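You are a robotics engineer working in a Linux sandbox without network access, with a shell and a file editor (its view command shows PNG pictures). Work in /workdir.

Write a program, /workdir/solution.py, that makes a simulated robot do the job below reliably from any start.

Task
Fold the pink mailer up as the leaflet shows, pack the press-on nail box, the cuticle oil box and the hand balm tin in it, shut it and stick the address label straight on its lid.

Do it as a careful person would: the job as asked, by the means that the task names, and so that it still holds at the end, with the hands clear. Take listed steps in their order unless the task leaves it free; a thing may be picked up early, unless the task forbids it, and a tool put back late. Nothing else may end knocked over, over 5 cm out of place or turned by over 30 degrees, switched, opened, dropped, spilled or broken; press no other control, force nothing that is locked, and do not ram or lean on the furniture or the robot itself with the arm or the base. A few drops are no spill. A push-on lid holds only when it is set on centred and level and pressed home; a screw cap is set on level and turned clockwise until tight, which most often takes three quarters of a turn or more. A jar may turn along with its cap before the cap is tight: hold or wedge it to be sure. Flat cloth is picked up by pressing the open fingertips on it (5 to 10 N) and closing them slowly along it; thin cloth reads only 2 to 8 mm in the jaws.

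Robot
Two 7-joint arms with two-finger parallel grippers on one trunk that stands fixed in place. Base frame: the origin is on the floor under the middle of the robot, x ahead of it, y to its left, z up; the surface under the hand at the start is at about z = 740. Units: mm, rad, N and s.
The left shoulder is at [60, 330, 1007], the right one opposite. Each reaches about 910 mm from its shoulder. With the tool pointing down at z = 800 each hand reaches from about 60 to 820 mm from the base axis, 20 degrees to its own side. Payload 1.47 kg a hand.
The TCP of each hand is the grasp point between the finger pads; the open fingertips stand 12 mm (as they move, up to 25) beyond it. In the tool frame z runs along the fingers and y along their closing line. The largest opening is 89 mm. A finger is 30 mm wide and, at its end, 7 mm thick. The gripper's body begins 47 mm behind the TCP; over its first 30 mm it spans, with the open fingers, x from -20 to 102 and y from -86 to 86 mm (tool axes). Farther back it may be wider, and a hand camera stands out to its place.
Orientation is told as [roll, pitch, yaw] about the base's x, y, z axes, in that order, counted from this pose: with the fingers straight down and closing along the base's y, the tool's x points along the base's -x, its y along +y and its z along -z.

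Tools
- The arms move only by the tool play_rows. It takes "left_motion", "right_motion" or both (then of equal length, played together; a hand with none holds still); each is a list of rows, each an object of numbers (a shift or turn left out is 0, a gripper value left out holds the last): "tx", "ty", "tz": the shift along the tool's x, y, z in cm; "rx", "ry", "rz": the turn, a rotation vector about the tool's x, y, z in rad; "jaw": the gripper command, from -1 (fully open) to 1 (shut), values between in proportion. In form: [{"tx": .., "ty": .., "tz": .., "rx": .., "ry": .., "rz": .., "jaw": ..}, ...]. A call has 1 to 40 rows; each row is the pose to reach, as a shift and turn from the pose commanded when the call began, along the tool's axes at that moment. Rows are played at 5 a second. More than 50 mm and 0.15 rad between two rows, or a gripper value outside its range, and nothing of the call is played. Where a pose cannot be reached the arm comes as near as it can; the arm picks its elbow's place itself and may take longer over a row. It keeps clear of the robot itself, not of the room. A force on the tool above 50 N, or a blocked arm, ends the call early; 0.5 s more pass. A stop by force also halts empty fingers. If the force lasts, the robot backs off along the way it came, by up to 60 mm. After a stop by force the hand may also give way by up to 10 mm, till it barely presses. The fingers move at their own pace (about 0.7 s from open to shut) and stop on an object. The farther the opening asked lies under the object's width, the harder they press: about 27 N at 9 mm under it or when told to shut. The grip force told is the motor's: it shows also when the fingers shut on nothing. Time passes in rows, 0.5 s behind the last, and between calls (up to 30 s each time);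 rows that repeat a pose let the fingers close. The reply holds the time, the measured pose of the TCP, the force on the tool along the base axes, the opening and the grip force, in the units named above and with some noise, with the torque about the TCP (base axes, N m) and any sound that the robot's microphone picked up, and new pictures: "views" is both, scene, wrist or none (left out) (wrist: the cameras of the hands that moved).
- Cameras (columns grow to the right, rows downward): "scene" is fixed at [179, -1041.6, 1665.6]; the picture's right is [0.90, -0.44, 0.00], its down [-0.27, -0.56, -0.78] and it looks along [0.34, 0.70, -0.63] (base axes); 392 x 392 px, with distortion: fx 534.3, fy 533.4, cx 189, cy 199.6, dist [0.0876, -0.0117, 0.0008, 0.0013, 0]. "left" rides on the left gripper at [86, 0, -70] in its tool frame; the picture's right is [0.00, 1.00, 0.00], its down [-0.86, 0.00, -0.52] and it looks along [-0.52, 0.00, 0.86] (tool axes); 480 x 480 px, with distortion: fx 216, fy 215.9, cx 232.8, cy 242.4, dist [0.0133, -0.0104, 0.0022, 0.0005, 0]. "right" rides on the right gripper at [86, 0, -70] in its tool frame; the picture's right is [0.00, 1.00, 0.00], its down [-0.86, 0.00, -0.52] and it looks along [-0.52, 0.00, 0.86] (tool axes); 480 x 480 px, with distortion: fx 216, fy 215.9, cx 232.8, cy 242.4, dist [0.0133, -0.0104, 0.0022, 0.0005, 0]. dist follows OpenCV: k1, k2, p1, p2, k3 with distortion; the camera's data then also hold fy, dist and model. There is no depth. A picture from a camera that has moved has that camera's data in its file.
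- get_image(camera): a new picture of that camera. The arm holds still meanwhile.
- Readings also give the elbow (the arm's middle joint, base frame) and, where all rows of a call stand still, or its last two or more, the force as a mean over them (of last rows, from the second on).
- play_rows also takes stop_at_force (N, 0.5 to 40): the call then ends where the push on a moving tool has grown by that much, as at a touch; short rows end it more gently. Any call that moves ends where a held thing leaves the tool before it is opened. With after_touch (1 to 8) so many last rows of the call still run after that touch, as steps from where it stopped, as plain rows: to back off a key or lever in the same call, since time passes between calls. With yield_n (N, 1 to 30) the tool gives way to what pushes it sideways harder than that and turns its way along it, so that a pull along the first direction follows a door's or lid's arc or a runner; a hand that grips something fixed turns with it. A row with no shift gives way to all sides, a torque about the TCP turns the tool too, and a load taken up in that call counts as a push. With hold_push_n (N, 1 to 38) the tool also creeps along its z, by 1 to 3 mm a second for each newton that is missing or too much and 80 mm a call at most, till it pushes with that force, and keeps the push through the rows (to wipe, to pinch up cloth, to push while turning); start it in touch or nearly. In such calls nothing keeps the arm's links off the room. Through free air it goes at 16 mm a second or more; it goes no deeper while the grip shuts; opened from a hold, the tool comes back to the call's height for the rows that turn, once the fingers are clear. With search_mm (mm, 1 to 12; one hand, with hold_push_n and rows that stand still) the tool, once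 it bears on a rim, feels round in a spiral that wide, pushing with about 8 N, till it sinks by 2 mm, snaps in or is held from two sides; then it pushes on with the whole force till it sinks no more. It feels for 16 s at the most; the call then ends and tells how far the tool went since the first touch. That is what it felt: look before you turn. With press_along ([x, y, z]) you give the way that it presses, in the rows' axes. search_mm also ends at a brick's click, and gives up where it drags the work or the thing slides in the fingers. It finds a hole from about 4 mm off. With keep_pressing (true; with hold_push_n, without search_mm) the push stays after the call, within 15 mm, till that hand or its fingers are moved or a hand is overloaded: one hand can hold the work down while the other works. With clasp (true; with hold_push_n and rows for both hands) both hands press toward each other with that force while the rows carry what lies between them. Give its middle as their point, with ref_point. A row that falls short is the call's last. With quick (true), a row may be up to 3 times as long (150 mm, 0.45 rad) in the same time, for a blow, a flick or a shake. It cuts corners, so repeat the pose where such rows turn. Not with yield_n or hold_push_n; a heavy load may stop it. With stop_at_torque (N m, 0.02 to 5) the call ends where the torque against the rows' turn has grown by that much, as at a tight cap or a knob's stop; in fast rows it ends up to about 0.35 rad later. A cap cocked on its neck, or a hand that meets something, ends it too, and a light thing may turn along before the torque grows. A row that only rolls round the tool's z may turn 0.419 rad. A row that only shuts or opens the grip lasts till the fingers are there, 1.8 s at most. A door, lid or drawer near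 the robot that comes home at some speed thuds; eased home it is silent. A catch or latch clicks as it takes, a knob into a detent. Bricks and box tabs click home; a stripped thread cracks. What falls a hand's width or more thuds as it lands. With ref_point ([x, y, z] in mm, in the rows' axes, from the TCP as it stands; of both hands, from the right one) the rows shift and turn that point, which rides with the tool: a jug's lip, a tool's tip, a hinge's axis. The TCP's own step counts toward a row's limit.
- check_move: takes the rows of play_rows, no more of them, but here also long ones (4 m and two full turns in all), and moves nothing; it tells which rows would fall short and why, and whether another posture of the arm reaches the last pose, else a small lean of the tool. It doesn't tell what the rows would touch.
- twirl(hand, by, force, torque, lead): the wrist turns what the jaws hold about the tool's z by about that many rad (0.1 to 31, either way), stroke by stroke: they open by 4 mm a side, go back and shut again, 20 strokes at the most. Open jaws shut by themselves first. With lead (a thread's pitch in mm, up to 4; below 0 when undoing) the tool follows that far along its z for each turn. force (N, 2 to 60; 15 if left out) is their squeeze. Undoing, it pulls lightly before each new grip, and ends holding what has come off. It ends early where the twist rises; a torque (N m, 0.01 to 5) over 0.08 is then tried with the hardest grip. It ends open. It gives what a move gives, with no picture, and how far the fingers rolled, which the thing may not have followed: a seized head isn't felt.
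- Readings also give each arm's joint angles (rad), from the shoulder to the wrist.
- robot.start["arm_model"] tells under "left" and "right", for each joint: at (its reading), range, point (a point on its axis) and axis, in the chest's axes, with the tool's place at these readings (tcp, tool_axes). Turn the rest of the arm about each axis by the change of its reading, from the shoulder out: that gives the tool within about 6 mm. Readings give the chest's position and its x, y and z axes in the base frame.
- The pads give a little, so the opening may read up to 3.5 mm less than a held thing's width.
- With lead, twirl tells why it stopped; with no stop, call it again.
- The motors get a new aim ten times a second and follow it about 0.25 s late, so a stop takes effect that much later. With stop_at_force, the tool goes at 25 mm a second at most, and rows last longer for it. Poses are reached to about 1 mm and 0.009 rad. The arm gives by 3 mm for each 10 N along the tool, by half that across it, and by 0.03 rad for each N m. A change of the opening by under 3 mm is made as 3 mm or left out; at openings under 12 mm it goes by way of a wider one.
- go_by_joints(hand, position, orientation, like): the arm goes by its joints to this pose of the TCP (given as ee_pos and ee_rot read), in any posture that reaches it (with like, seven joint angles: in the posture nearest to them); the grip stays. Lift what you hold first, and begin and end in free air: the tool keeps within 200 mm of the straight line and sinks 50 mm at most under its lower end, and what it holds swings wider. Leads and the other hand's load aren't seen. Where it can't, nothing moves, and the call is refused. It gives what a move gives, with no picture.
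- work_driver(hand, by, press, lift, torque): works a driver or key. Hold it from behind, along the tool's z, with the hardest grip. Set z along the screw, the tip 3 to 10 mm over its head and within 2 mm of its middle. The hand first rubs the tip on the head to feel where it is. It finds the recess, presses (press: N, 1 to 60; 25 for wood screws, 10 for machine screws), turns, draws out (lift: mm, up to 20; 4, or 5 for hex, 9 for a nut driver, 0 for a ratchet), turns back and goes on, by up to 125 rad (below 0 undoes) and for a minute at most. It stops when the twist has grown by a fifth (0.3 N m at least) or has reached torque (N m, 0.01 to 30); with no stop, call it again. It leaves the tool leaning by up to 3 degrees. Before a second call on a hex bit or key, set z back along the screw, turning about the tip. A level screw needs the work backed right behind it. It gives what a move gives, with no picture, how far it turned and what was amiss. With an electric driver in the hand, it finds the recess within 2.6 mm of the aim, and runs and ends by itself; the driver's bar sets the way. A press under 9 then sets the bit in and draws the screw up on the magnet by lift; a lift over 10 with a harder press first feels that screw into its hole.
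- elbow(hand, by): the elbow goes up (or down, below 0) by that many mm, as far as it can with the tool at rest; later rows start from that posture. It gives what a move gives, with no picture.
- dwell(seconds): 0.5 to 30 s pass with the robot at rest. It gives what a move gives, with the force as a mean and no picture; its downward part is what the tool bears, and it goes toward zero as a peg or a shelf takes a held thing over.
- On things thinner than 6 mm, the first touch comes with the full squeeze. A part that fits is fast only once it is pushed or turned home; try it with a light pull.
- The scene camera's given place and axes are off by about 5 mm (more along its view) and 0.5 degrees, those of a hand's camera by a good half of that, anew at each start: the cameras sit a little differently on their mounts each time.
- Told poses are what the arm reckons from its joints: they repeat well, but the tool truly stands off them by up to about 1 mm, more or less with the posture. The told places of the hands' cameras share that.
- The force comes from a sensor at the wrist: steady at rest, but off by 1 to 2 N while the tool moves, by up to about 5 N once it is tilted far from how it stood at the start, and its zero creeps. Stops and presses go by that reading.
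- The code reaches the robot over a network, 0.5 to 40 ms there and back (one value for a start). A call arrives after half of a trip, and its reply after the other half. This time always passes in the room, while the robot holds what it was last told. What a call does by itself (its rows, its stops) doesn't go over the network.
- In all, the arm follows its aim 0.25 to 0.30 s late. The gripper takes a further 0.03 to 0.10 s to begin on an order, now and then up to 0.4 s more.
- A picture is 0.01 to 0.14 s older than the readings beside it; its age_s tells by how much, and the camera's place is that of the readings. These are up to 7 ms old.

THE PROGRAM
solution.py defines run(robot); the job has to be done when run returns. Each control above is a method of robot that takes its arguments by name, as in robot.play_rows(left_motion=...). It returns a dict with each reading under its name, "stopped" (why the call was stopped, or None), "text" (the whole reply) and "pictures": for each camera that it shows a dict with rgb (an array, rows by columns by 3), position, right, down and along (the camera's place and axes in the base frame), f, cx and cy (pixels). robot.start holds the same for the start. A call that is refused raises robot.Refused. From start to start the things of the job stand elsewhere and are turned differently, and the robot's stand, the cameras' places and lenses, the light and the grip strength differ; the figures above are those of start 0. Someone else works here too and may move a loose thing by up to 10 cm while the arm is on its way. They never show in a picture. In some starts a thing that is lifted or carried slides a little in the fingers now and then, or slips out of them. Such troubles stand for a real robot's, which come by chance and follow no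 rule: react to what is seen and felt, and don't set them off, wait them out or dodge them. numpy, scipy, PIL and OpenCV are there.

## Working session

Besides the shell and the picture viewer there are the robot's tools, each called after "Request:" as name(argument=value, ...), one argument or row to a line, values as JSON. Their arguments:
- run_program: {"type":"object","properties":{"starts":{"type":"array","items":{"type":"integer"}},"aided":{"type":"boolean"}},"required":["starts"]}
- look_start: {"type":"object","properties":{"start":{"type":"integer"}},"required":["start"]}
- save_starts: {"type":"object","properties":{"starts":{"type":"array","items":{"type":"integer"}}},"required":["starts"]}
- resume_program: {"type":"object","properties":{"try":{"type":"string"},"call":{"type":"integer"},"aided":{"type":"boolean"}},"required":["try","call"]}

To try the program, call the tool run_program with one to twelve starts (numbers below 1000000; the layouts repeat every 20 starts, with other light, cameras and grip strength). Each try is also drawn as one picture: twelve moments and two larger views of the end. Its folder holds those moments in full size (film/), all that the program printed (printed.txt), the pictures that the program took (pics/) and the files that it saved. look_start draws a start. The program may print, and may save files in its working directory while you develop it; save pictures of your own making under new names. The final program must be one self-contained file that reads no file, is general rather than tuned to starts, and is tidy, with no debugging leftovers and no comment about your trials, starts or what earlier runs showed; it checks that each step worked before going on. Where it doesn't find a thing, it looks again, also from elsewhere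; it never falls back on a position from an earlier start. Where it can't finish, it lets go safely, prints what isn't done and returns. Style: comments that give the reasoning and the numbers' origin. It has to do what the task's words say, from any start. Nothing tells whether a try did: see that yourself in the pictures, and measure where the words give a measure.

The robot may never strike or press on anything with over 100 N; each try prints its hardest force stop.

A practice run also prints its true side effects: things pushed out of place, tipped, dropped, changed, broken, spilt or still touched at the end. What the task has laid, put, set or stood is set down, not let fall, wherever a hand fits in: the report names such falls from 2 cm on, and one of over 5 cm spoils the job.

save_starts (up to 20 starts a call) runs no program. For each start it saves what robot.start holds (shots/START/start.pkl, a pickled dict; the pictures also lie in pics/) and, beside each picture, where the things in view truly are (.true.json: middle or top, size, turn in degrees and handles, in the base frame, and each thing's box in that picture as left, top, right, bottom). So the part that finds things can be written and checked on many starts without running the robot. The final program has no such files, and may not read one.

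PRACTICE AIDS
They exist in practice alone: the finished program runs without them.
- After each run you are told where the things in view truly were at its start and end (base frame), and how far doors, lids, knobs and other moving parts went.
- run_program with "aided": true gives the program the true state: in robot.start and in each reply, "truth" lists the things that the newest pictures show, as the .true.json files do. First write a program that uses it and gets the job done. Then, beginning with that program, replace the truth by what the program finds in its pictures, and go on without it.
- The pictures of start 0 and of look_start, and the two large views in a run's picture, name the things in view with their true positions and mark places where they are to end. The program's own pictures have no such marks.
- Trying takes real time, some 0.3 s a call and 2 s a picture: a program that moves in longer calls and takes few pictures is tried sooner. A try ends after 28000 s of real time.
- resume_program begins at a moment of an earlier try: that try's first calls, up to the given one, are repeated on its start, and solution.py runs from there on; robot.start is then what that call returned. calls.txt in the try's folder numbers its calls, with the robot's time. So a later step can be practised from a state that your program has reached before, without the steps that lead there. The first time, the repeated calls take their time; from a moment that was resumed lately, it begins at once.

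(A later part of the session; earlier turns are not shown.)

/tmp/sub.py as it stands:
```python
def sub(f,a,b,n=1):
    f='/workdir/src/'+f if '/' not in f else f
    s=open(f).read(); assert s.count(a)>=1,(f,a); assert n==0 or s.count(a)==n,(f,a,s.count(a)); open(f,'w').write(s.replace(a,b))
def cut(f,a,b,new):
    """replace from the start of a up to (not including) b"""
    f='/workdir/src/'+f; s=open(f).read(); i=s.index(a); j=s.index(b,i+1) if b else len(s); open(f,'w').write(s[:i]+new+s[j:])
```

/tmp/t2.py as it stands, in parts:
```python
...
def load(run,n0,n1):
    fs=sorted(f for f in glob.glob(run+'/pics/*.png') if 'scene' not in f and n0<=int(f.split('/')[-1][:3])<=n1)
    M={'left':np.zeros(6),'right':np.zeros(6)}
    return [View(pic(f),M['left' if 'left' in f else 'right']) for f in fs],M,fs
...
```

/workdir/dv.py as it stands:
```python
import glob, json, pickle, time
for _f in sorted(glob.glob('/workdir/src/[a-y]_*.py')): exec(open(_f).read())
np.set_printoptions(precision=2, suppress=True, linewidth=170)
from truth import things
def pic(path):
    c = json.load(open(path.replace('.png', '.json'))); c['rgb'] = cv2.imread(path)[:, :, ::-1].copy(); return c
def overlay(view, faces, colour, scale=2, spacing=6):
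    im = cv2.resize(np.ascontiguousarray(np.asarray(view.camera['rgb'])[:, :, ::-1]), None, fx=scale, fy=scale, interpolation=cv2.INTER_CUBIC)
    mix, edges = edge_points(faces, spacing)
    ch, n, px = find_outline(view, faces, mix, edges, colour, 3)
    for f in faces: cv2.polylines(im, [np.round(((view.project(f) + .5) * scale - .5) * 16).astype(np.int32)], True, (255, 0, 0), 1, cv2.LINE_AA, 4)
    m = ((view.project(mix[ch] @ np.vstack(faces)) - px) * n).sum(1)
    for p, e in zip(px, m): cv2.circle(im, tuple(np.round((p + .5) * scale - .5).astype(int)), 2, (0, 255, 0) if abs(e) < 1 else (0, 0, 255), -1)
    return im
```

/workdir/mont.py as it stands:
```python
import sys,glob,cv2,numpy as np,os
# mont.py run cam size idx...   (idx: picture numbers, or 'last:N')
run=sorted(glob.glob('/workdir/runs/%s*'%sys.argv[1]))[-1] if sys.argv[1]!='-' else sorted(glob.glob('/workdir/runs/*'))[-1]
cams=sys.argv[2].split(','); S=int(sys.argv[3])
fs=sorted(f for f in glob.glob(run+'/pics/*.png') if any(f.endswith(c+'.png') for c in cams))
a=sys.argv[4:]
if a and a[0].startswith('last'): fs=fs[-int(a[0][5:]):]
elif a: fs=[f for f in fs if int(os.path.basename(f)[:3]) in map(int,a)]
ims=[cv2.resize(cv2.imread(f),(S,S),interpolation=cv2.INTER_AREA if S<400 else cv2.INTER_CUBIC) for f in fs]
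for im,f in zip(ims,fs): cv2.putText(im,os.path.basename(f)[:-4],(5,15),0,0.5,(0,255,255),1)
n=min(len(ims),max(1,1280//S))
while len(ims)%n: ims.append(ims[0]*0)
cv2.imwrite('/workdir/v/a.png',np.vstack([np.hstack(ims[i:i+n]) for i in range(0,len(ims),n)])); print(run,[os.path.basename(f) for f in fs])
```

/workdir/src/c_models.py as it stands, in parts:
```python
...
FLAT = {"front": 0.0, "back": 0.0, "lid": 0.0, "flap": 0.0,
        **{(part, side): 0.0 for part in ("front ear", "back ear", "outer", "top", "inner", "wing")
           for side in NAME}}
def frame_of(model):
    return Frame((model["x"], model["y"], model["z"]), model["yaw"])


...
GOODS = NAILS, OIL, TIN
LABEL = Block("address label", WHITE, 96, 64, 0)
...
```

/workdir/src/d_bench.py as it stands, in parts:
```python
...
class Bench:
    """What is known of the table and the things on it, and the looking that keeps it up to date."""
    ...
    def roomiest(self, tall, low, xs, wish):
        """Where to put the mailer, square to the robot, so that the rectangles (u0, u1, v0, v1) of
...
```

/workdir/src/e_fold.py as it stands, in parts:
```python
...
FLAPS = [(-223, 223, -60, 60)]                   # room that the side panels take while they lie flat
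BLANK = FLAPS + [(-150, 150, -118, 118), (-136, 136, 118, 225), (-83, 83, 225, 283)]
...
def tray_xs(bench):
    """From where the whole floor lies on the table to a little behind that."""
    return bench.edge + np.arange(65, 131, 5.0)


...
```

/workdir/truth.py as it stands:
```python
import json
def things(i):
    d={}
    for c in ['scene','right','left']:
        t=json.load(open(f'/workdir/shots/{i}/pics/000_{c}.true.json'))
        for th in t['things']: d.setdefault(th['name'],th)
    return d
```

```bash
cd /workdir; cut -c1-230 runs/062_start0/log.txt | tail -n +48 | sed 's/LIW=98//; s/LOW=90//; s/RBE=90//; s/RFE=90//; s/RIW=98//; s/ROW=90//; s/LBE=90//; s/LFE=90//'
```

```text
      l [509 -26 870] F[1 2 0] w30.1 q[-103  -31  123  118   87   62   60] r [ 509 -201  880] F[ 0 -2  3] w7.2 q[ 19  10 -21 127  58  63  50]
      T (451 -118 741 -90 0)   LWT=81   RLW=172  RWT=81
#210 crease_lid:1139 t=368.0  l2  
      l [509  37 933] F[ 0  0 -1] w30.1 q[-100  -18  114  121   73   63   64] r [ 509 -200  880] F[ 0 -1  3] w7.2 q[ 19  10 -21 127  58  63  50]
      T (452 -117 741 -91 0) BW=90 LWT=81    RLW=172  RWT=81
#211 crease_lid:1140/fold_wing:1116/fly:227 t=369.2  l1  
      l [538  68 945] F[ 0  0 -1] w0.0 q[-107  -22  114  116   72   71   63] r [ 509 -200  880] F[ 0 -1  3] w7.2 q[ 19  10 -21 127  58  63  50]
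      T (452 -117 741 -91 0) BW=90 FW=90    RLW=172  RWT=81
#212 crease_lid:1140/fold_wing:1118 t=374.6  l24  
      l [483  60 936] F[ 0 -1  0] w0.0 q[-92  -7 108 128  65  56  65] r [ 508 -200  880] F[ 0 -1  0] w7.2 q[ 19  10 -21 128  58  62  50]
      T (452 -116 741 -91 0) BW=90 LLW=70 LWT=81    RLW=172  RWT=81
#213 crease_lid:1140/fold_wing:1119/fly:227 t=376.1  l5  
      l [536  43 928] F[ 1  1 -1] w40.0 q[-123  -36  125   97   69   93   50] r [ 508 -200  880] F[0 0 2] w7.2 q[ 19  10 -21 128  58  62  50]
      T (452 -116 741 -91 0) BW=90 LLW=70 LWT=81    RLW=172  RWT=81
#214 crease_lid:1140/fold_wing:1120 t=380.5  l19  
      l [508 -34 880] F[1 4 1] w7.2 q[-102  -30  123  117   86   61   62] r [ 508 -201  880] F[-1 -3  1] w7.2 q[ 19  10 -21 127  58  63  50]
      T (450 -118 741 -90 0)  LLW=172  LWT=81   RLW=172  RWT=81
#215 crease_lid:1142 t=382.8  l9r9  
      l [534  36 928] F[ 0  1 -1] w46.1 q[-122  -36  125   97   69   92   50] r [ 535 -273  928] F[0 0 0] w46.1 q[  8  24 -23  99  42  93  39]
      T (455 -118 741 -90 0)  LLW=92  LWT=81   RLW=103  RWT=81
==== STEP 9 shut the lid call 215
#216 shut_lid:1175/hover:633/fly:227 t=384.9  l7  
      l [428 118 940] F[0 0 0] w0.0 q[-54 -33  74 127  35  67  92] r [ 535 -273  928] F[0 0 0] w46.1 q[  8  24 -23  99  42  93  39]
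      T (455 -118 741 -90 0) LLW=92  LWT=81    RLW=103  RWT=81
#217 shut_lid:1175/hover:633/fly:227 t=386.9  r7  
      l [428 117 940] F[0 0 0] w0.0 q[-54 -33  75 127  35  67  92] r [ 429 -354  940] F[ 0 -1  0] w0.0 q[ 16 -19 -19 140  -7  58  92]
      T (455 -118 741 -90 0)  LLW=92  LWT=81    RLW=103  RWT=81
#218 picture left
#219 picture right
FIT pink mailer agree 294 like 0.95 [0.96, 0.95] x=454.7 y=-117.7 yaw=-89.9 back=88.6 lid=1.3 flap=78.0 wing-1=103.8 wing+1=103.8 ERR [-0.3  0.3  0.1] BW=90 FW=90    LLW=92  LWT=81    RLW=
#220 shut_lid:1181 t=388.1  r2  
      l [428 117 940] F[0 0 0] w0.0 q[-54 -33  75 127  35  67  92] r [ 428 -355  990] F[0 0 0] w0.0 q[ 18 -22 -19 133  -7  67  93]
      T (455 -118 741 -90 0) FW=90  LLW=92  LWT=81  RLW=103  RWT=81
#221 shut_lid:1182/fly:227 t=390.1  r6  
      l [428 118 940] F[0 0 0] w0.0 q[-54 -33  74 127  35  67  92] r [ 509 -128  984] F[0 0 0] w53.6 q[ 23  37  -9  64  16 115 107]
      T (455 -118 741 -90 0) BW=90 FW=90  LLW=92  LWT=81  RLW=103  RWT=81
#222 shut_lid:1184 t=395.8  r23  
      l [428 117 940] F[0 0 0] w0.0 q[-54 -33  74 127  35  68  92] r [ 438 -128  836] F[ 2 -2  5] w72.0 q[ 36   4  -7 137   0  39 118]
      T (452 -118 741 -90 0) BW=91 FW=90  LLW=92 LWT=81 L=61  RLW=103  RWT=81
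#223 shut_lid:1185 t=398.9  r11 stop_at_force=15 
      l [428 117 940] F[0 0 0] w0.0 q[-54 -33  74 127  35  68  92] r [ 420 -128  821] F[-1 -2  6] w63.7 q[ 36   3  -7 140   0  36 119]
      T (447 -118 741 -90 0) BW=91 FW=89  LLW=92 LWT=81 L=87  RLW=103  RWT=81
#224 shut_lid:1187 t=400.6  r3  
      l [428 117 940] F[0 0 0] w0.0 q[-54 -33  74 127  35  68  92] r [ 420 -128  834] F[0 0 0] w64.8 q[ 36   2  -6 139   1  39 119]
      T (447 -118 741 -90 0) BW=91 FW=89  LLW=92 LWT=81 L=87  RLW=103  RWT=81
#225 shut_lid:1188 t=401.5  r2  
      l [428 117 940] F[0 0 0] w0.0 q[-54 -33  74 127  35  68  92] r [ 419 -129  894] F[0 0 0] w64.8 q[ 35  -6  -6 136  -1  50 120]
      T (447 -118 741 -90 0) BW=91 FW=89  LLW=92 LWT=81 L=87  RLW=103  RWT=81
#226 shut_lid:1189/hover:633/fly:227 t=404.0  r6  
      l [428 117 940] F[0 0 0] w0.0 q[-54 -33  74 127  35  68  92] r [ 436 -353  940] F[0 0 0] w0.0 q[ 23 -18 -25 138  -8  58  94]
      T (447 -118 741 -90 0)  LLW=92  LWT=81 L=87  RLW=103  RWT=81
#227 picture left
#228 picture right
FIT pink mailer agree 228 like 0.93 [0.93, 0.93] x=447.2 y=-118.3 yaw=-89.6 lid=90.5 ERR [ 0.2 -0.3  0.4] BW=91 FW=89    LLW=92  LWT=81 L=87    RLW=103  RWT=81
==== STEP 10 stick the label on call 228
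#229 stick_label:1263/peel_label:1236/fly:227 t=407.1  r11  
      l [428 117 940] F[0 0 0] w0.0 q[-54 -33  74 127  35  67  92] r [ 524 -433  959] F[0 0 0] w24.0 q[ 25   2 -38 116   2  62  -6]
      T (447 -118 741 -90 0) FW=89 LLW=92  LWT=81 L=87 RLW=103  RWT=81
#230 picture right
FIT address label agree 300 like 0.94  x=532.8 y=-436.1 yaw=-98.3 ERR [ 0.8 -0.1  0.7] 
#231 stick_label:1263/peel_label:1241/fly:227 t=409.9  r7  
      l [428 117 940] F[0 0 0] w0.0 q[-54 -33  74 127  35  68  92] r [ 499 -481  902] F[ 0 -1  0] w24.0 q[ -3  28 -42 106  54  95 -56]
      T (447 -118 741 -90 0) BW=91 FW=89 LLW=92  LWT=81 L=87 RLW=103  RWT=81
#232 picture right
FIT address label agree 264 like 0.93 [0.93, 0.94] x=532.9 y=-434.8 z=815.2 yaw=-98.4 ERR [0.9 1.2 0.6] 
#233 stick_label:1263/peel_label:1248 t=412.9  r8  
      l [428 117 940] F[0 0 0] w0.0 q[-54 -33  74 127  35  67  92] r [ 498 -490  814] F[ 0 -1  1] w24.0 q[-30  63 -24  84  71 125 -67]
      T (447 -118 741 -90 0) BW=91 FW=89 LLW=92  LWT=81 L=87 RLW=103  RWT=81
#234 stick_label:1263/peel_label:1249/grip:203 t=414.7  r5  
      l [428 117 940] F[0 0 0] w0.0 q[-54 -33  74 127  35  67  92] r [ 497 -490  815] F[ 0 -1  4] w0.3 q[-30  62 -24  84  71 125 -67]
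      T (447 -118 741 -90 0) BW=91 FW=89 LLW=92  LWT=81 L=87 RLW=103  RWT=81
#235 stick_label:1263/peel_label:1254 t=422.4  r36  
      l [428 117 940] F[0 0 0] w0.0 q[-54 -33  74 127  35  67  92] r [ 501 -465  882] F[ 0 -1  0] w0.3 q[  1  29 -44 109  57  93 -58]
      T (447 -118 741 -90 0) BW=91 FW=89 LLW=92  LWT=81 L=87 RLW=103  RWT=81
#236 stick_label:1263/peel_label:1256 t=423.1  r1  
      l [428 117 940] F[0 0 0] w0.0 q[-54 -33  74 127  35  67  92] r [ 501 -465  922] F[0 0 0] w0.3 q[  1  25 -45 108  54  95 -53]
      T (447 -118 741 -90 0) BW=91 FW=89 LLW=92  LWT=81 L=87 RLW=103  RWT=81
#237 stick_label:1266/fly:227 t=425.1  r7l7  
      l [ 447 -108  972] F[0 0 0] w60.0 q[-83 -44 107  84  42  83 114] r [ 421 -197  880] F[ 0 -1  1] w0.3 q[ 12  19 -30 139  75  96 -69]
      T (447 -118 741 -90 0) BW=91 FW=89 LLW=92  LWT=81 L=87 RLW=103  RWT=81
#238 picture left
FIT address label agree 224 like 0.96  x=447.2 y=-137.2 yaw=-89.1 middle=25.5 free=31.8 ERR [ 0.2  3.8 -1.1] 
#239 stick_label:1280 t=426.5  r3l3  
      l [446 -97 895] F[0 0 0] w0.0 q[-77 -37 110 109  61  58  97] r [ 421 -192  844] F[ 0 -1  1] w0.3 q[ 13  27 -29 137  79  96 -74]
      T (447 -118 741 -90 0) BW=91 FW=89  LLW=92 LWT=81 L=87  RLW=103  RWT=81 TF=92
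#240 stick_label:1281 t=429.8  r14  
      l [446 -97 896] F[0 0 0] w0.0 q[-77 -37 110 109  61  58  96] r [ 421 -190  830] F[ 0 -1  2] w0.3 q[ 28   6 -30 145  68  60 -55]
      T (446 -118 741 -88 0) BW=91 FW=89  LLW=92 LWT=81 L=88  RLW=103  RWT=81 TF=91
#241 stick_label:1282 t=430.7  l2  
      l [446 -98 831] F[0 0 0] w0.0 q[-83 -41 118 111  68  53  91] r [ 422 -190  830] F[ 0 -1  2] w0.3 q[ 28   6 -30 145  68  60 -55]
      T (446 -118 741 -88 0) BW=91 FW=89  LLW=92 LWT=81 L=89  RLW=103  RWT=81 TF=91
#242 stick_label:1283/press:236 t=432.5  l6 hold_push_n=10 keep_pressing=True 
      l [446 -98 827] F[-3  2 11] w0.0 q[-83 -42 119 111  69  53  91] r [ 422 -190  830] F[ 3 -2  1] w0.3 q[ 28   6 -30 145  69  59 -55]
      T (447 -118 741 -88 0) BW=91 FW=89  LLW=92 LWT=81 L=91  RLW=103  RWT=81 TF=88
#243 stick_label:1285/grip:203 t=434.6  r4  
      l [447 -98 827] F[-2  1 11] w0.0 q[-83 -42 119 111  69  53  91] r [ 421 -188  830] F[ 0 -1  0] w8.0 q[ 28   6 -30 145  69  59 -55]
      T (447 -118 741 -88 0) BW=91 FW=89  LLW=92 LWT=81 L=91  RLW=103  RWT=81 TF=88
#244 stick_label:1287 t=436.1  r5  
      l [447 -98 827] F[-2  1 10] w0.0 q[-83 -42 119 111  69  53  91] r [ 421 -215  853] F[1 0 0] w8.0 q[ 25   2 -32 145  62  62 -52]
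      T (447 -118 741 -88 0) BW=91 FW=89  LLW=92 LWT=81 L=91  RLW=103  RWT=81 TF=88
#245 stick_label:1288 t=437.4  r4  
      l [447 -98 827] F[-3  1 11] w0.0 q[-83 -42 119 111  69  53  91] r [ 420 -246  998] F[ 0 -1  0] w8.0 q[ 20 -18 -32 138  42  73 -28]
      T (447 -118 741 -88 0) BW=91 FW=89  LLW=92  LWT=81 L=92  RLW=103 RWT=81 TF=88
#246 stick_label:1291 t=438.2  l1  
      l [447 -97 837] F[1 0 1] w0.0 q[-82 -41 117 111  67  54  91] r [ 421 -246  998] F[ 0 -1  0] w8.0 q[ 20 -18 -32 138  42  73 -28]
      T (447 -118 741 -88 0) BW=91 FW=89  LLW=92  LWT=81 L=83  RLW=103 RWT=81 TF=96
#247 stick_label:1293 t=442.9  l21  
      l [ 447 -162  837] F[0 0 0] w0.0 q[-85 -47 121  99  68  56  99] r [ 421 -246  998] F[ 1 -1  0] w8.0 q[ 20 -18 -32 138  42  73 -28]
      T (447 -119 741 -88 0) BW=91 FW=89  LLW=91 LWT=81 L=89  RLW=103  RWT=81 TF=90
#248 stick_label:1293 t=448.0  l22  
      l [ 447 -162  837] F[0 0 0] w36.0 q[-85 -48 121  99  68  57  98] r [ 421 -246  998] F[0 0 0] w8.0 q[ 20 -18 -32 138  42  73 -28]
      T (447 -119 741 -88 0) BW=91 FW=89  LLW=91 LWT=81 L=90  RLW=103  RWT=81 TF=90
#249 stick_label:1294 t=449.3  l3  
      l [ 447 -162  948] F[0 0 0] w36.0 q[-81 -40 113  94  58  66 107] r [ 421 -246  998] F[0 0 0] w8.0 q[ 20 -18 -32 138  42  73 -28]
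      T (447 -119 741 -88 0) BW=91 FW=89  LLW=91 LWT=81 L=90  RLW=103  RWT=81 TF=90
#250 picture left
FIT address label agree 320 like 0.98  x=451.5 y=-142.8 yaw=-90.7 ERR [ 1.5 -0.8 -0.7] 
==== STEP 11 end call 250
```

```bash
cd /workdir && python3 mont.py 062 left,right 420 last:6; grep -A3 -E "^#(204|205|206|207|208|209) " runs/062_start0/log.txt | cut -c1-200
```

```text
/workdir/runs/062_start0 ['266_left.png', '267_right.png', '269_right.png', '271_right.png', '278_left.png', '291_left.png']
#204 crease_lid:1135 t=351.5  r32  
      l [508 -26 869] F[0 0 0] w3.2 q[-103  -31  124  118   87   62   60] r [ 524 -278 1029] F[0 0 0] w0.0 q[ 20  -2 -13 109   0  73  97]
      T (450 -120 742 -90 0) BW=90 FW=90 LIW=98 LOW=90 LWT=81 RBE=90 RWT=81
#205 crease_lid:1137/fold_wing:1116/fly:227 t=354.0  r6  
      l [509 -26 869] F[0 0 0] w2.9 q[-103  -31  124  118   87   62   60] r [ 539 -306  946] F[ 0 -1  0] w0.0 q[  9  13 -27 113  49  79  52]
      T (450 -120 742 -90 0) BW=90 FW=90 LIW=98 LOW=90 LWT=81 RBE=90 RWT=81
#206 crease_lid:1137/fold_wing:1118 t=359.3  r24  
      l [508 -27 869] F[ 0  0 -1] w3.2 q[-103  -31  124  118   87   62   60] r [ 484 -298  935] F[0 0 0] w0.0 q[  9   3 -26 126  46  74  51]
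      T (450 -121 742 -90 0) BW=90 FW=90 LIW=98 LOW=90 LWT=81 RBE=90 RLW=72 RWT=81
#207 crease_lid:1137/fold_wing:1119/fly:227 t=360.9  r5  
      l [509 -26 869] F[0 0 0] w2.9 q[-103  -31  124  118   87   62   60] r [ 538 -280  928] F[ 0 -1  0] w40.0 q[  7  25 -22  97  42  94  39]
      T (450 -120 742 -90 0) BW=90 FW=90 LIW=98 LOW=90 LWT=81 RBE=90 RLW=72 RWT=81
#208 crease_lid:1137/fold_wing:1120 t=365.2  r19  
      l [510 -25 869] F[2 3 0] w3.2 q[-103  -31  123  118   87   62   60] r [ 508 -201  880] F[-2 -4  2] w7.2 q[ 19  10 -21 127  58  63  50]
      T (450 -119 742 -90 0) LIW=98 LOW=90 LWT=81 RBE=90 RIW=98 RLW=172 ROW=90 RWT=81
#209 crease_lid:1138/grip:203 t=366.9  l4  
      l [509 -26 870] F[1 2 0] w30.1 q[-103  -31  123  118   87   62   60] r [ 509 -201  880] F[ 0 -2  3] w7.2 q[ 19  10 -21 127  58  63  50]
      T (451 -118 741 -90 0) LIW=98 LOW=90 LWT=81 RBE=90 RIW=98 RLW=172 ROW=90 RWT=81
#210 crease_lid:1139 t=368.0  l2  
```

View /workdir/v/a.png

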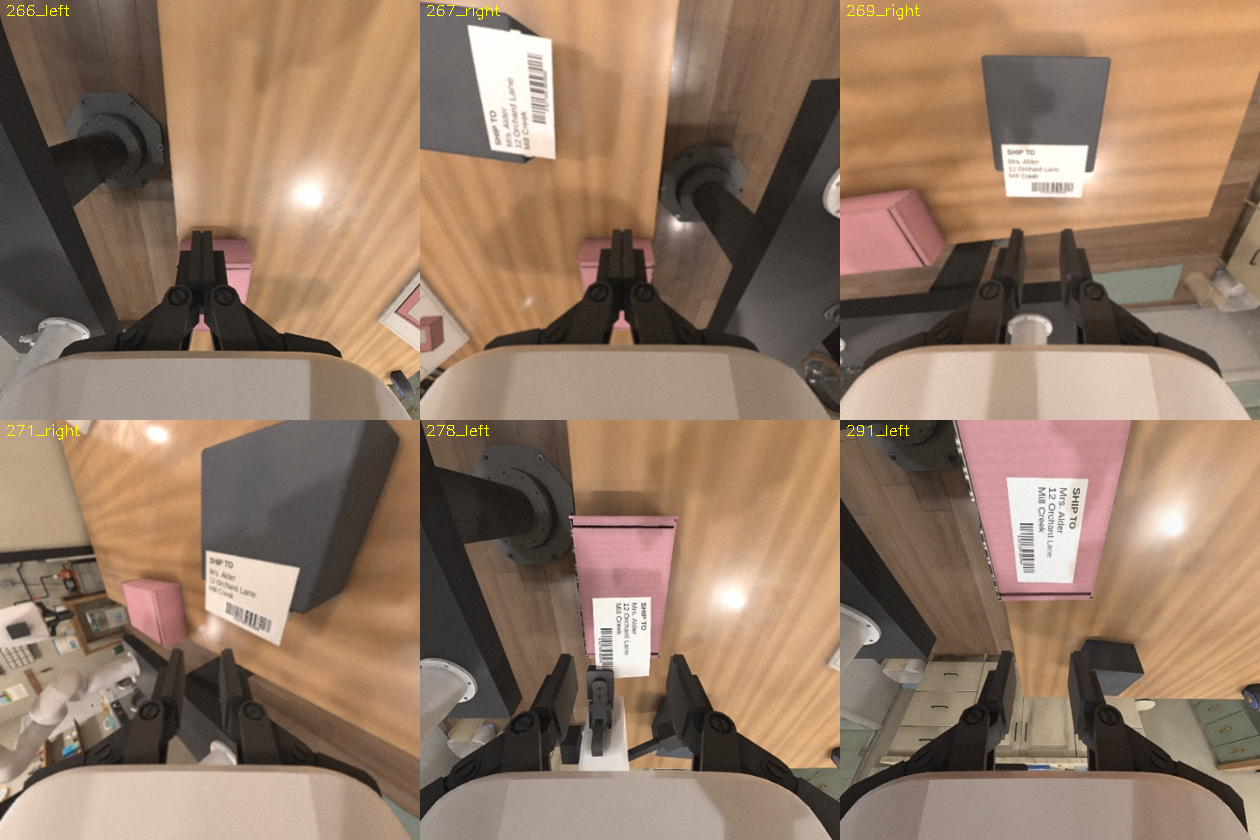

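```bash
cd /workdir; python3 mont.py 059 left,right 420 149 170 215 211 230 231
```

```text
/workdir/runs/059_start0 ['149_left.png', '170_left.png', '211_left.png', '215_left.png', '230_left.png', '231_right.png']
```

View /workdir/v/a.png

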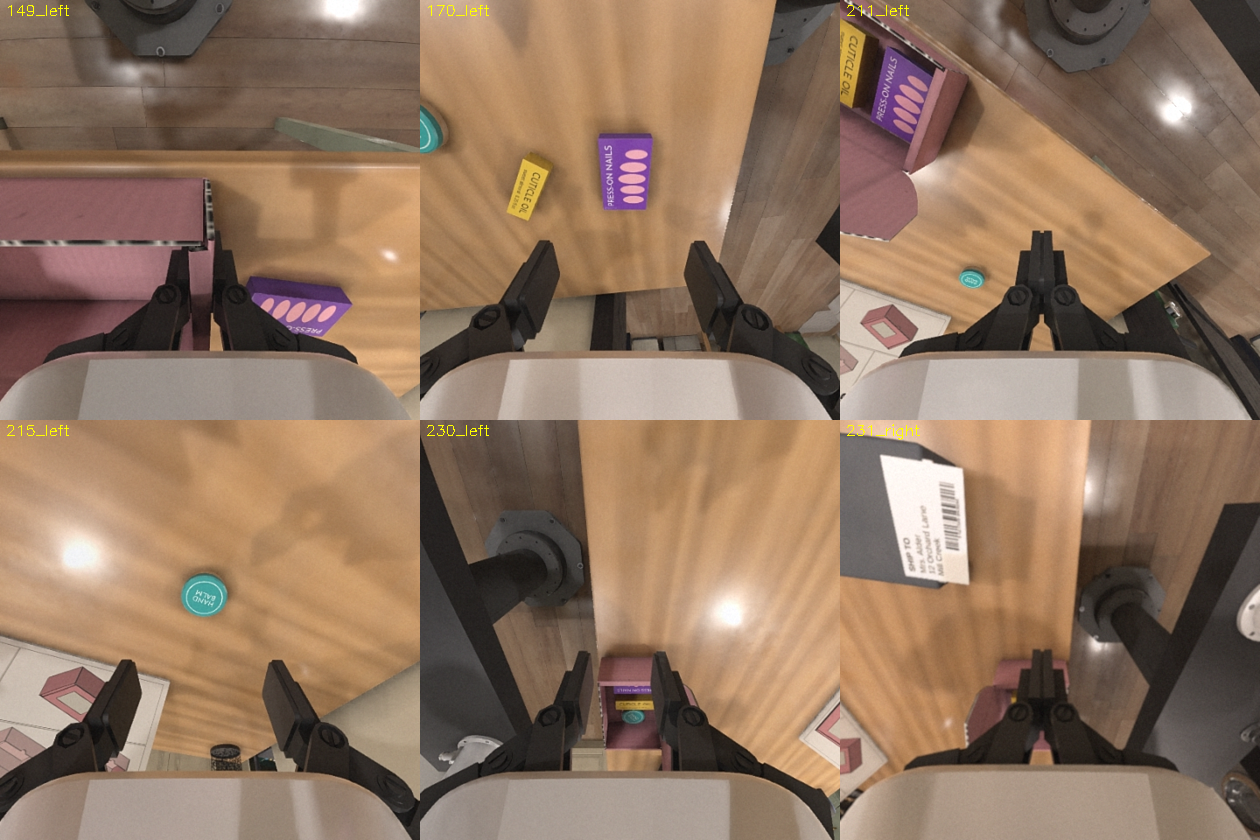

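```bash
cd /workdir && cat > /tmp/t5.py <<'E'
exec(open('/workdir/dv.py').read())
EJ=json.load(open('edges.json'))
for i in range(20):
    T=things(i); b=Bench.__new__(Bench); t=T['pink mailer']
    b.mailer={**FLAT,'x':t['centre'][0],'y':t['centre'][1],'z':740,'yaw':t['yaw']}; b.edge=EJ[str(i)]
    b.things={g:dict(x=T[g.name]['centre'][0],y=T[g.name]['centre'][1],z=815.3 if g is LABEL else 740,yaw=T[g.name]['yaw']) for g in GOODS+(LABEL,)}
    g0=b.roomiest([], BLANK, [b.edge + 84], (0, b.mailer["y"]))
    x = np.clip(400, b.edge - 40, b.edge + 20)
    g1=b.roomiest([(-223, 223, 60, 165)], BLANK, [x], (x, g0.origin[1]))
    g2=b.roomiest([(0, 290, -110, 90)], FLAPS, tray_xs(b), (450, -40))
    g3=b.roomiest([], FLAPS + [(-255, 0, -40, 10)], tray_xs(b), (450, -80))
    g4=b.roomiest([(0, 370, -130, 45)], [(-100, 255, -60, 60)], tray_xs(b), (450, 40))
    g5=b.roomiest([(0, 400, -70, 20), (0, 190, -100, 90)], [(-270, 100, -130, 130)], tray_xs(b), (450, -60))
    f=lambda F:'(%3d %4d)'%tuple(F.origin[:2])
    print('%2d E%d M(%d %4d %4d)'%(i,b.edge,*t['centre'][:2],t['yaw']),*map(f,(g0,g1,g2,g3,g4,g5)),'|',*['(%4d %4d)'%tuple((g5.R.T@(frame_of(m).origin-g5.origin))[:2]) for m in b.things.values()], '%d'%b.things[LABEL]['yaw'])
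E
python3 /tmp/t5.py; sed -n 1,60p geo.py
```

```text
 0 E381 M(543 -113  -74) (465 -115) (400 -115) (451  -70) (451  -80) (451   40) (451 -115) | (-328   60) (-325  172) (-240  245) ( 321   80) -99
 1 E425 M(591 -167 -109) (509 -165) (400 -165) (490  -80) (490 -105) (490   20) (490 -155) | (-331   83) (-313  178) (-257  275) ( 280  123) -96
 2 E328 M(489  -63  -96) (412  -65) (348  -65) (413  -25) (448  -80) (443   55) (408  -75) | (-333   60) (-343  149) (-244  232) ( 318   72) -83
 3 E383 M(553   11  -81) (467   10) (400   10) (448   60) (448  -25) (448  100) (448  -40) | (-400   68) (-413  167) (-324  265) ( 274  104) -61
 4 E377 M(552 -115  -78) (461 -120) (397 -120) (442  -40) (442 -115) (447    5) (447 -170) | (-313   97) (-404  183) (-289  259) ( 259  110) -95
 5 E378 M(541   91  -83) (462   90) (398   90) (443  -40) (448  -80) (448   40) (443  -60) | (-483   69) (-483  173) (-416  276) ( 190  147) -82
 6 E380 M(550  -32  -98) (464  -30) (400  -30) (445   25) (450  -50) (445   40) (450  -65) | (-324   66) (-388  150) (-278  248) ( 275   87) -96
 7 E330 M(506   24  -70) (414   25) (350   25) (395  -40) (420  -80) (435   40) (450  -25) | (-365   -6) (-337   99) (-326  189) ( 269   80) -85
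 8 E333 M(502  -87  -93) (417  -85) (353  -85) (448  -70) (448 -100) (448   40) (448 -115) | (-326   21) (-330  129) (-248  190) ( 322   88) -92
 9 E377 M(556  -98  -97) (461  -95) (397  -95) (442  -35) (447  -90) (452   40) (452 -130) | (-331   56) (-327  156) (-319  234) ( 266   74) -91
10 E429 M(592 -117 -112) (513 -115) (400 -115) (494 -100) (494 -100) (494   25) (494 -155) | (-331   94) (-339  170) (-300  243) ( 272  161) -103
11 E375 M(566  -60 -103) (459  -65) (395  -65) (440  -30) (450  -80) (450   40) (450 -110) | (-329   56) (-349  145) (-278  252) ( 285   87) -90
12 E327 M(487  -73  -73) (411  -75) (347  -75) (397  -35) (447  -80) (452   45) (452 -115) | (-314   63) (-394  119) (-300  211) ( 276   71) -86
13 E380 M(567   63  -85) (464   65) (400   65) (445  115) (445   25) (445   70) (450   20) | (-354   46) (-389  162) (-330  266) ( 272   93) -71
14 E376 M(558   16  -91) (460   15) (396   15) (451  -40) (451  -80) (451   40) (451  -60) | (-386   42) (-391  164) (-318  244) ( 284  149) -95
15 E378 M(562   -9  -59) (462  -10) (398   -5) (443   55) (443  -80) (448   40) (448  -40) | (-344   71) (-325  184) (-299  247) ( 268  107) -80
16 E330 M(496   41  -95) (414   40) (350   50) (395   95) (400  -80) (415   60) (425   15) | (-329   37) (-399  150) (-300  201) ( 268   91) -77
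17 E380 M(560   21 -110) (464   20) (400   20) (450  -40) (450  -80) (450   40) (450  -60) | (-399   49) (-378  170) (-351  256) ( 246  151) -78
18 E334 M(488    1  -76) (418    0) (354    0) (424   25) (444  -45) (439   95) (404  -60) | (-376   71) (-321  158) (-307  227) ( 295   79) -74
19 E327 M(507 -167  -57) (411 -140) (347 -140) (392  -75) (412 -110) (452   15) (407 -155) | (-333   44) (-389  148) (-277  232) ( 283   74) -100
# offline collision model, all in the mailer frame (u,v,w), table top w=0
TH=2.6
def H(axis,pt,deg):
    R=rot(axis,deg); pt=np.array(pt,float); A=np.eye(4); A[:3,:3]=R; A[:3,3]=pt-R@pt; return A
def panels(a):
    g=lambda k:a.get(k,0); h=TH/2; out={}
    out['base']=(np.eye(4),[(-98.2,-59),(98.2,-59),(98.2,59),(-98.2,59)])
    F=H(-X,(0,-59,h),g('FW')); Bk=H(X,(0,59,h),g('BW')); Ld=Bk@H(X,(0,118,h),g('L')); Tk=Ld@H(X,(0,232,h),g('TF'))
    out['FW']=(F,[(-94.8,-117.6),(94.8,-117.6),(94.8,-59),(-94.8,-59)])
    out['BW']=(Bk,[(-94.8,59),(94.8,59),(94.8,118),(-94.8,118)])
    out['L']=(Ld,[(-87.5,118),(87.5,118),(87.5,232),(-87.5,232)])
    out['TF']=(Tk,[(-82,232),(82,232),(82,268),(77,279),(66,284),(-66,284),(-77,279),(-82,268)])
    for s,n in ((1,'R'),(-1,'L')):
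        m=lambda P:[(s*u,v) for u,v in P]
        O=H(-s*Y,(s*98.2,0,h),g(n+'OW')); Tp=O@H(-s*Y,(s*157.3,0,h),g(n+'WT')); I=Tp@H(-s*Y,(s*164.1,0,h),g(n+'IW'))
        out[n+'OW']=(O,m([(98.2,-59),(157.3,-59),(157.3,59),(98.2,59)]))
        out[n+'WT']=(Tp,m([(157.3,-55.5),(164.1,-55.5),(164.1,55.5),(157.3,55.5)]))
        out[n+'IW']=(I,m([(164.1,-55.5),(221.5,-52.5),(221.5,52.5),(164.1,55.5)]))
        ear=[(94.8,61.2),(146,61.2),(149,64),(149,99.5),(124,113),(94.8,115.5)]
        out[n+'FE']=(F@H(-s*Y,(s*94.8,0,h),g(n+'FE')),m([(u,-v) for u,v in ear]))
        out[n+'BE']=(Bk@H(-s*Y,(s*94.8,0,h),g(n+'BE')),m(ear))
        out[n+'LW']=(Ld@H(-s*Y,(s*87.5,0,h),g(n+'LW')),m([(87.5,120),(100,124),(114,134),(126,149),(135,168),(135,207),(87.5,224)]))
    return out
def hand_boxes(w):
    t=tipz(w); B=[]
    def box(n,lo,hi,R=np.eye(3)): lo,hi=np.array(lo,float),np.array(hi,float); B.append((n,(lo+hi)/2,np.abs(hi-lo)/2,R))
    def bar(n,a,b,hx,hy):
        a,b=np.array([0,*a],float),np.array([0,*b],float); d=b-a; L=np.linalg.norm(d); d/=L
        B.append((n,(a+b)/2,np.array([hx,hy,L/2]),np.c_[X,np.cross(d,X),d]))
    for s,n in ((1,'+'),(-1,'-')):
        y=w/2
        box('pad'+n,(-15,s*y,t-38),(15,s*(y+6),t)); box('rib'+n,(-8,s*(y+6),t-42),(8,s*(y+12.6),t-7.5))
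        bar('link'+n,(s*(y+8),t-41),(s*(y+24),t-59),13,6); bar('knuckle'+n,(s*(y+20),t-58),(s*(y+44-w*0.08),t-68),10,7)
        bar('inner'+n,(s*(y+9),t-44),(s*18,-55),13,6); bar('outer'+n,(s*(y+42-w*0.08),t-68),(s*40,-95),8,7)
    box('palm',(-22,-50,-47),(22,50,-65)); box('body',(-30,-54,-65),(30,54,-150)); box('wrist',(-42,-42,-150),(42,42,-290))
    box('xbox',(-58,-20,-80),(-28,20,-130)); box('cam',(66,-16,-52),(106,16,-92)); box('camarm',(30,-6,-80),(80,6,-125))
    return B
def box_pts(c,h,R,step=5):
    g=[np.linspace(-x,x,max(2,int(2*x/step)+2)) for x in h]
    P=np.stack(np.meshgrid(*g,indexing='ij'),-1).reshape(-1,3)
    P=P[(np.abs(np.abs(P)-h)<1e-6).any(1)]
    return P@R.T+c
_hp={}
def hand_pts(w):
    k=round(w)
    if k not in _hp:
        Ps=[];ns=[]
        for n,c,h,R in hand_boxes(k):
            P=box_pts(c,h,R,2.5 if n[:3] in('pad','rib') else 5 if h.max()<30 else 9); Ps.append(P); ns+=[n]*len(P)
        _hp[k]=(np.vstack(Ps),np.array(ns))
    return _hp[k]
def sd_box(P,c,h,R):
    d=np.abs((P-c)@R)-h; return np.linalg.norm(np.maximum(d,0),axis=1)+np.minimum(d.max(1),0)
def sd_panel(P,A,poly):
    q=(P-A[:3,3])@A[:3,:3]; poly=np.array(poly,float); e=np.roll(poly,-1,0)-poly; n=np.c_[e[:,1],-e[:,0]]; n/=np.linalg.norm(n,axis=1)[:,None]
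    if ((poly.mean(0)-poly[0])@n[0])>0: n=-n
    d=np.c_[(q[:,:2]@n.T-(poly*n).sum(1)).max(1),np.abs(q[:,2]-TH/2)-TH/2]
    return np.linalg.norm(np.maximum(d,0),axis=1)+np.minimum(d.max(1),0)
def clear(pose,a=None,other=None,edge=-1e4,within=8,base=np.eye(4)):
    p,Q,w=pose; P,ns=hand_pts(w); P=P@Q.T+p; res=[]
```

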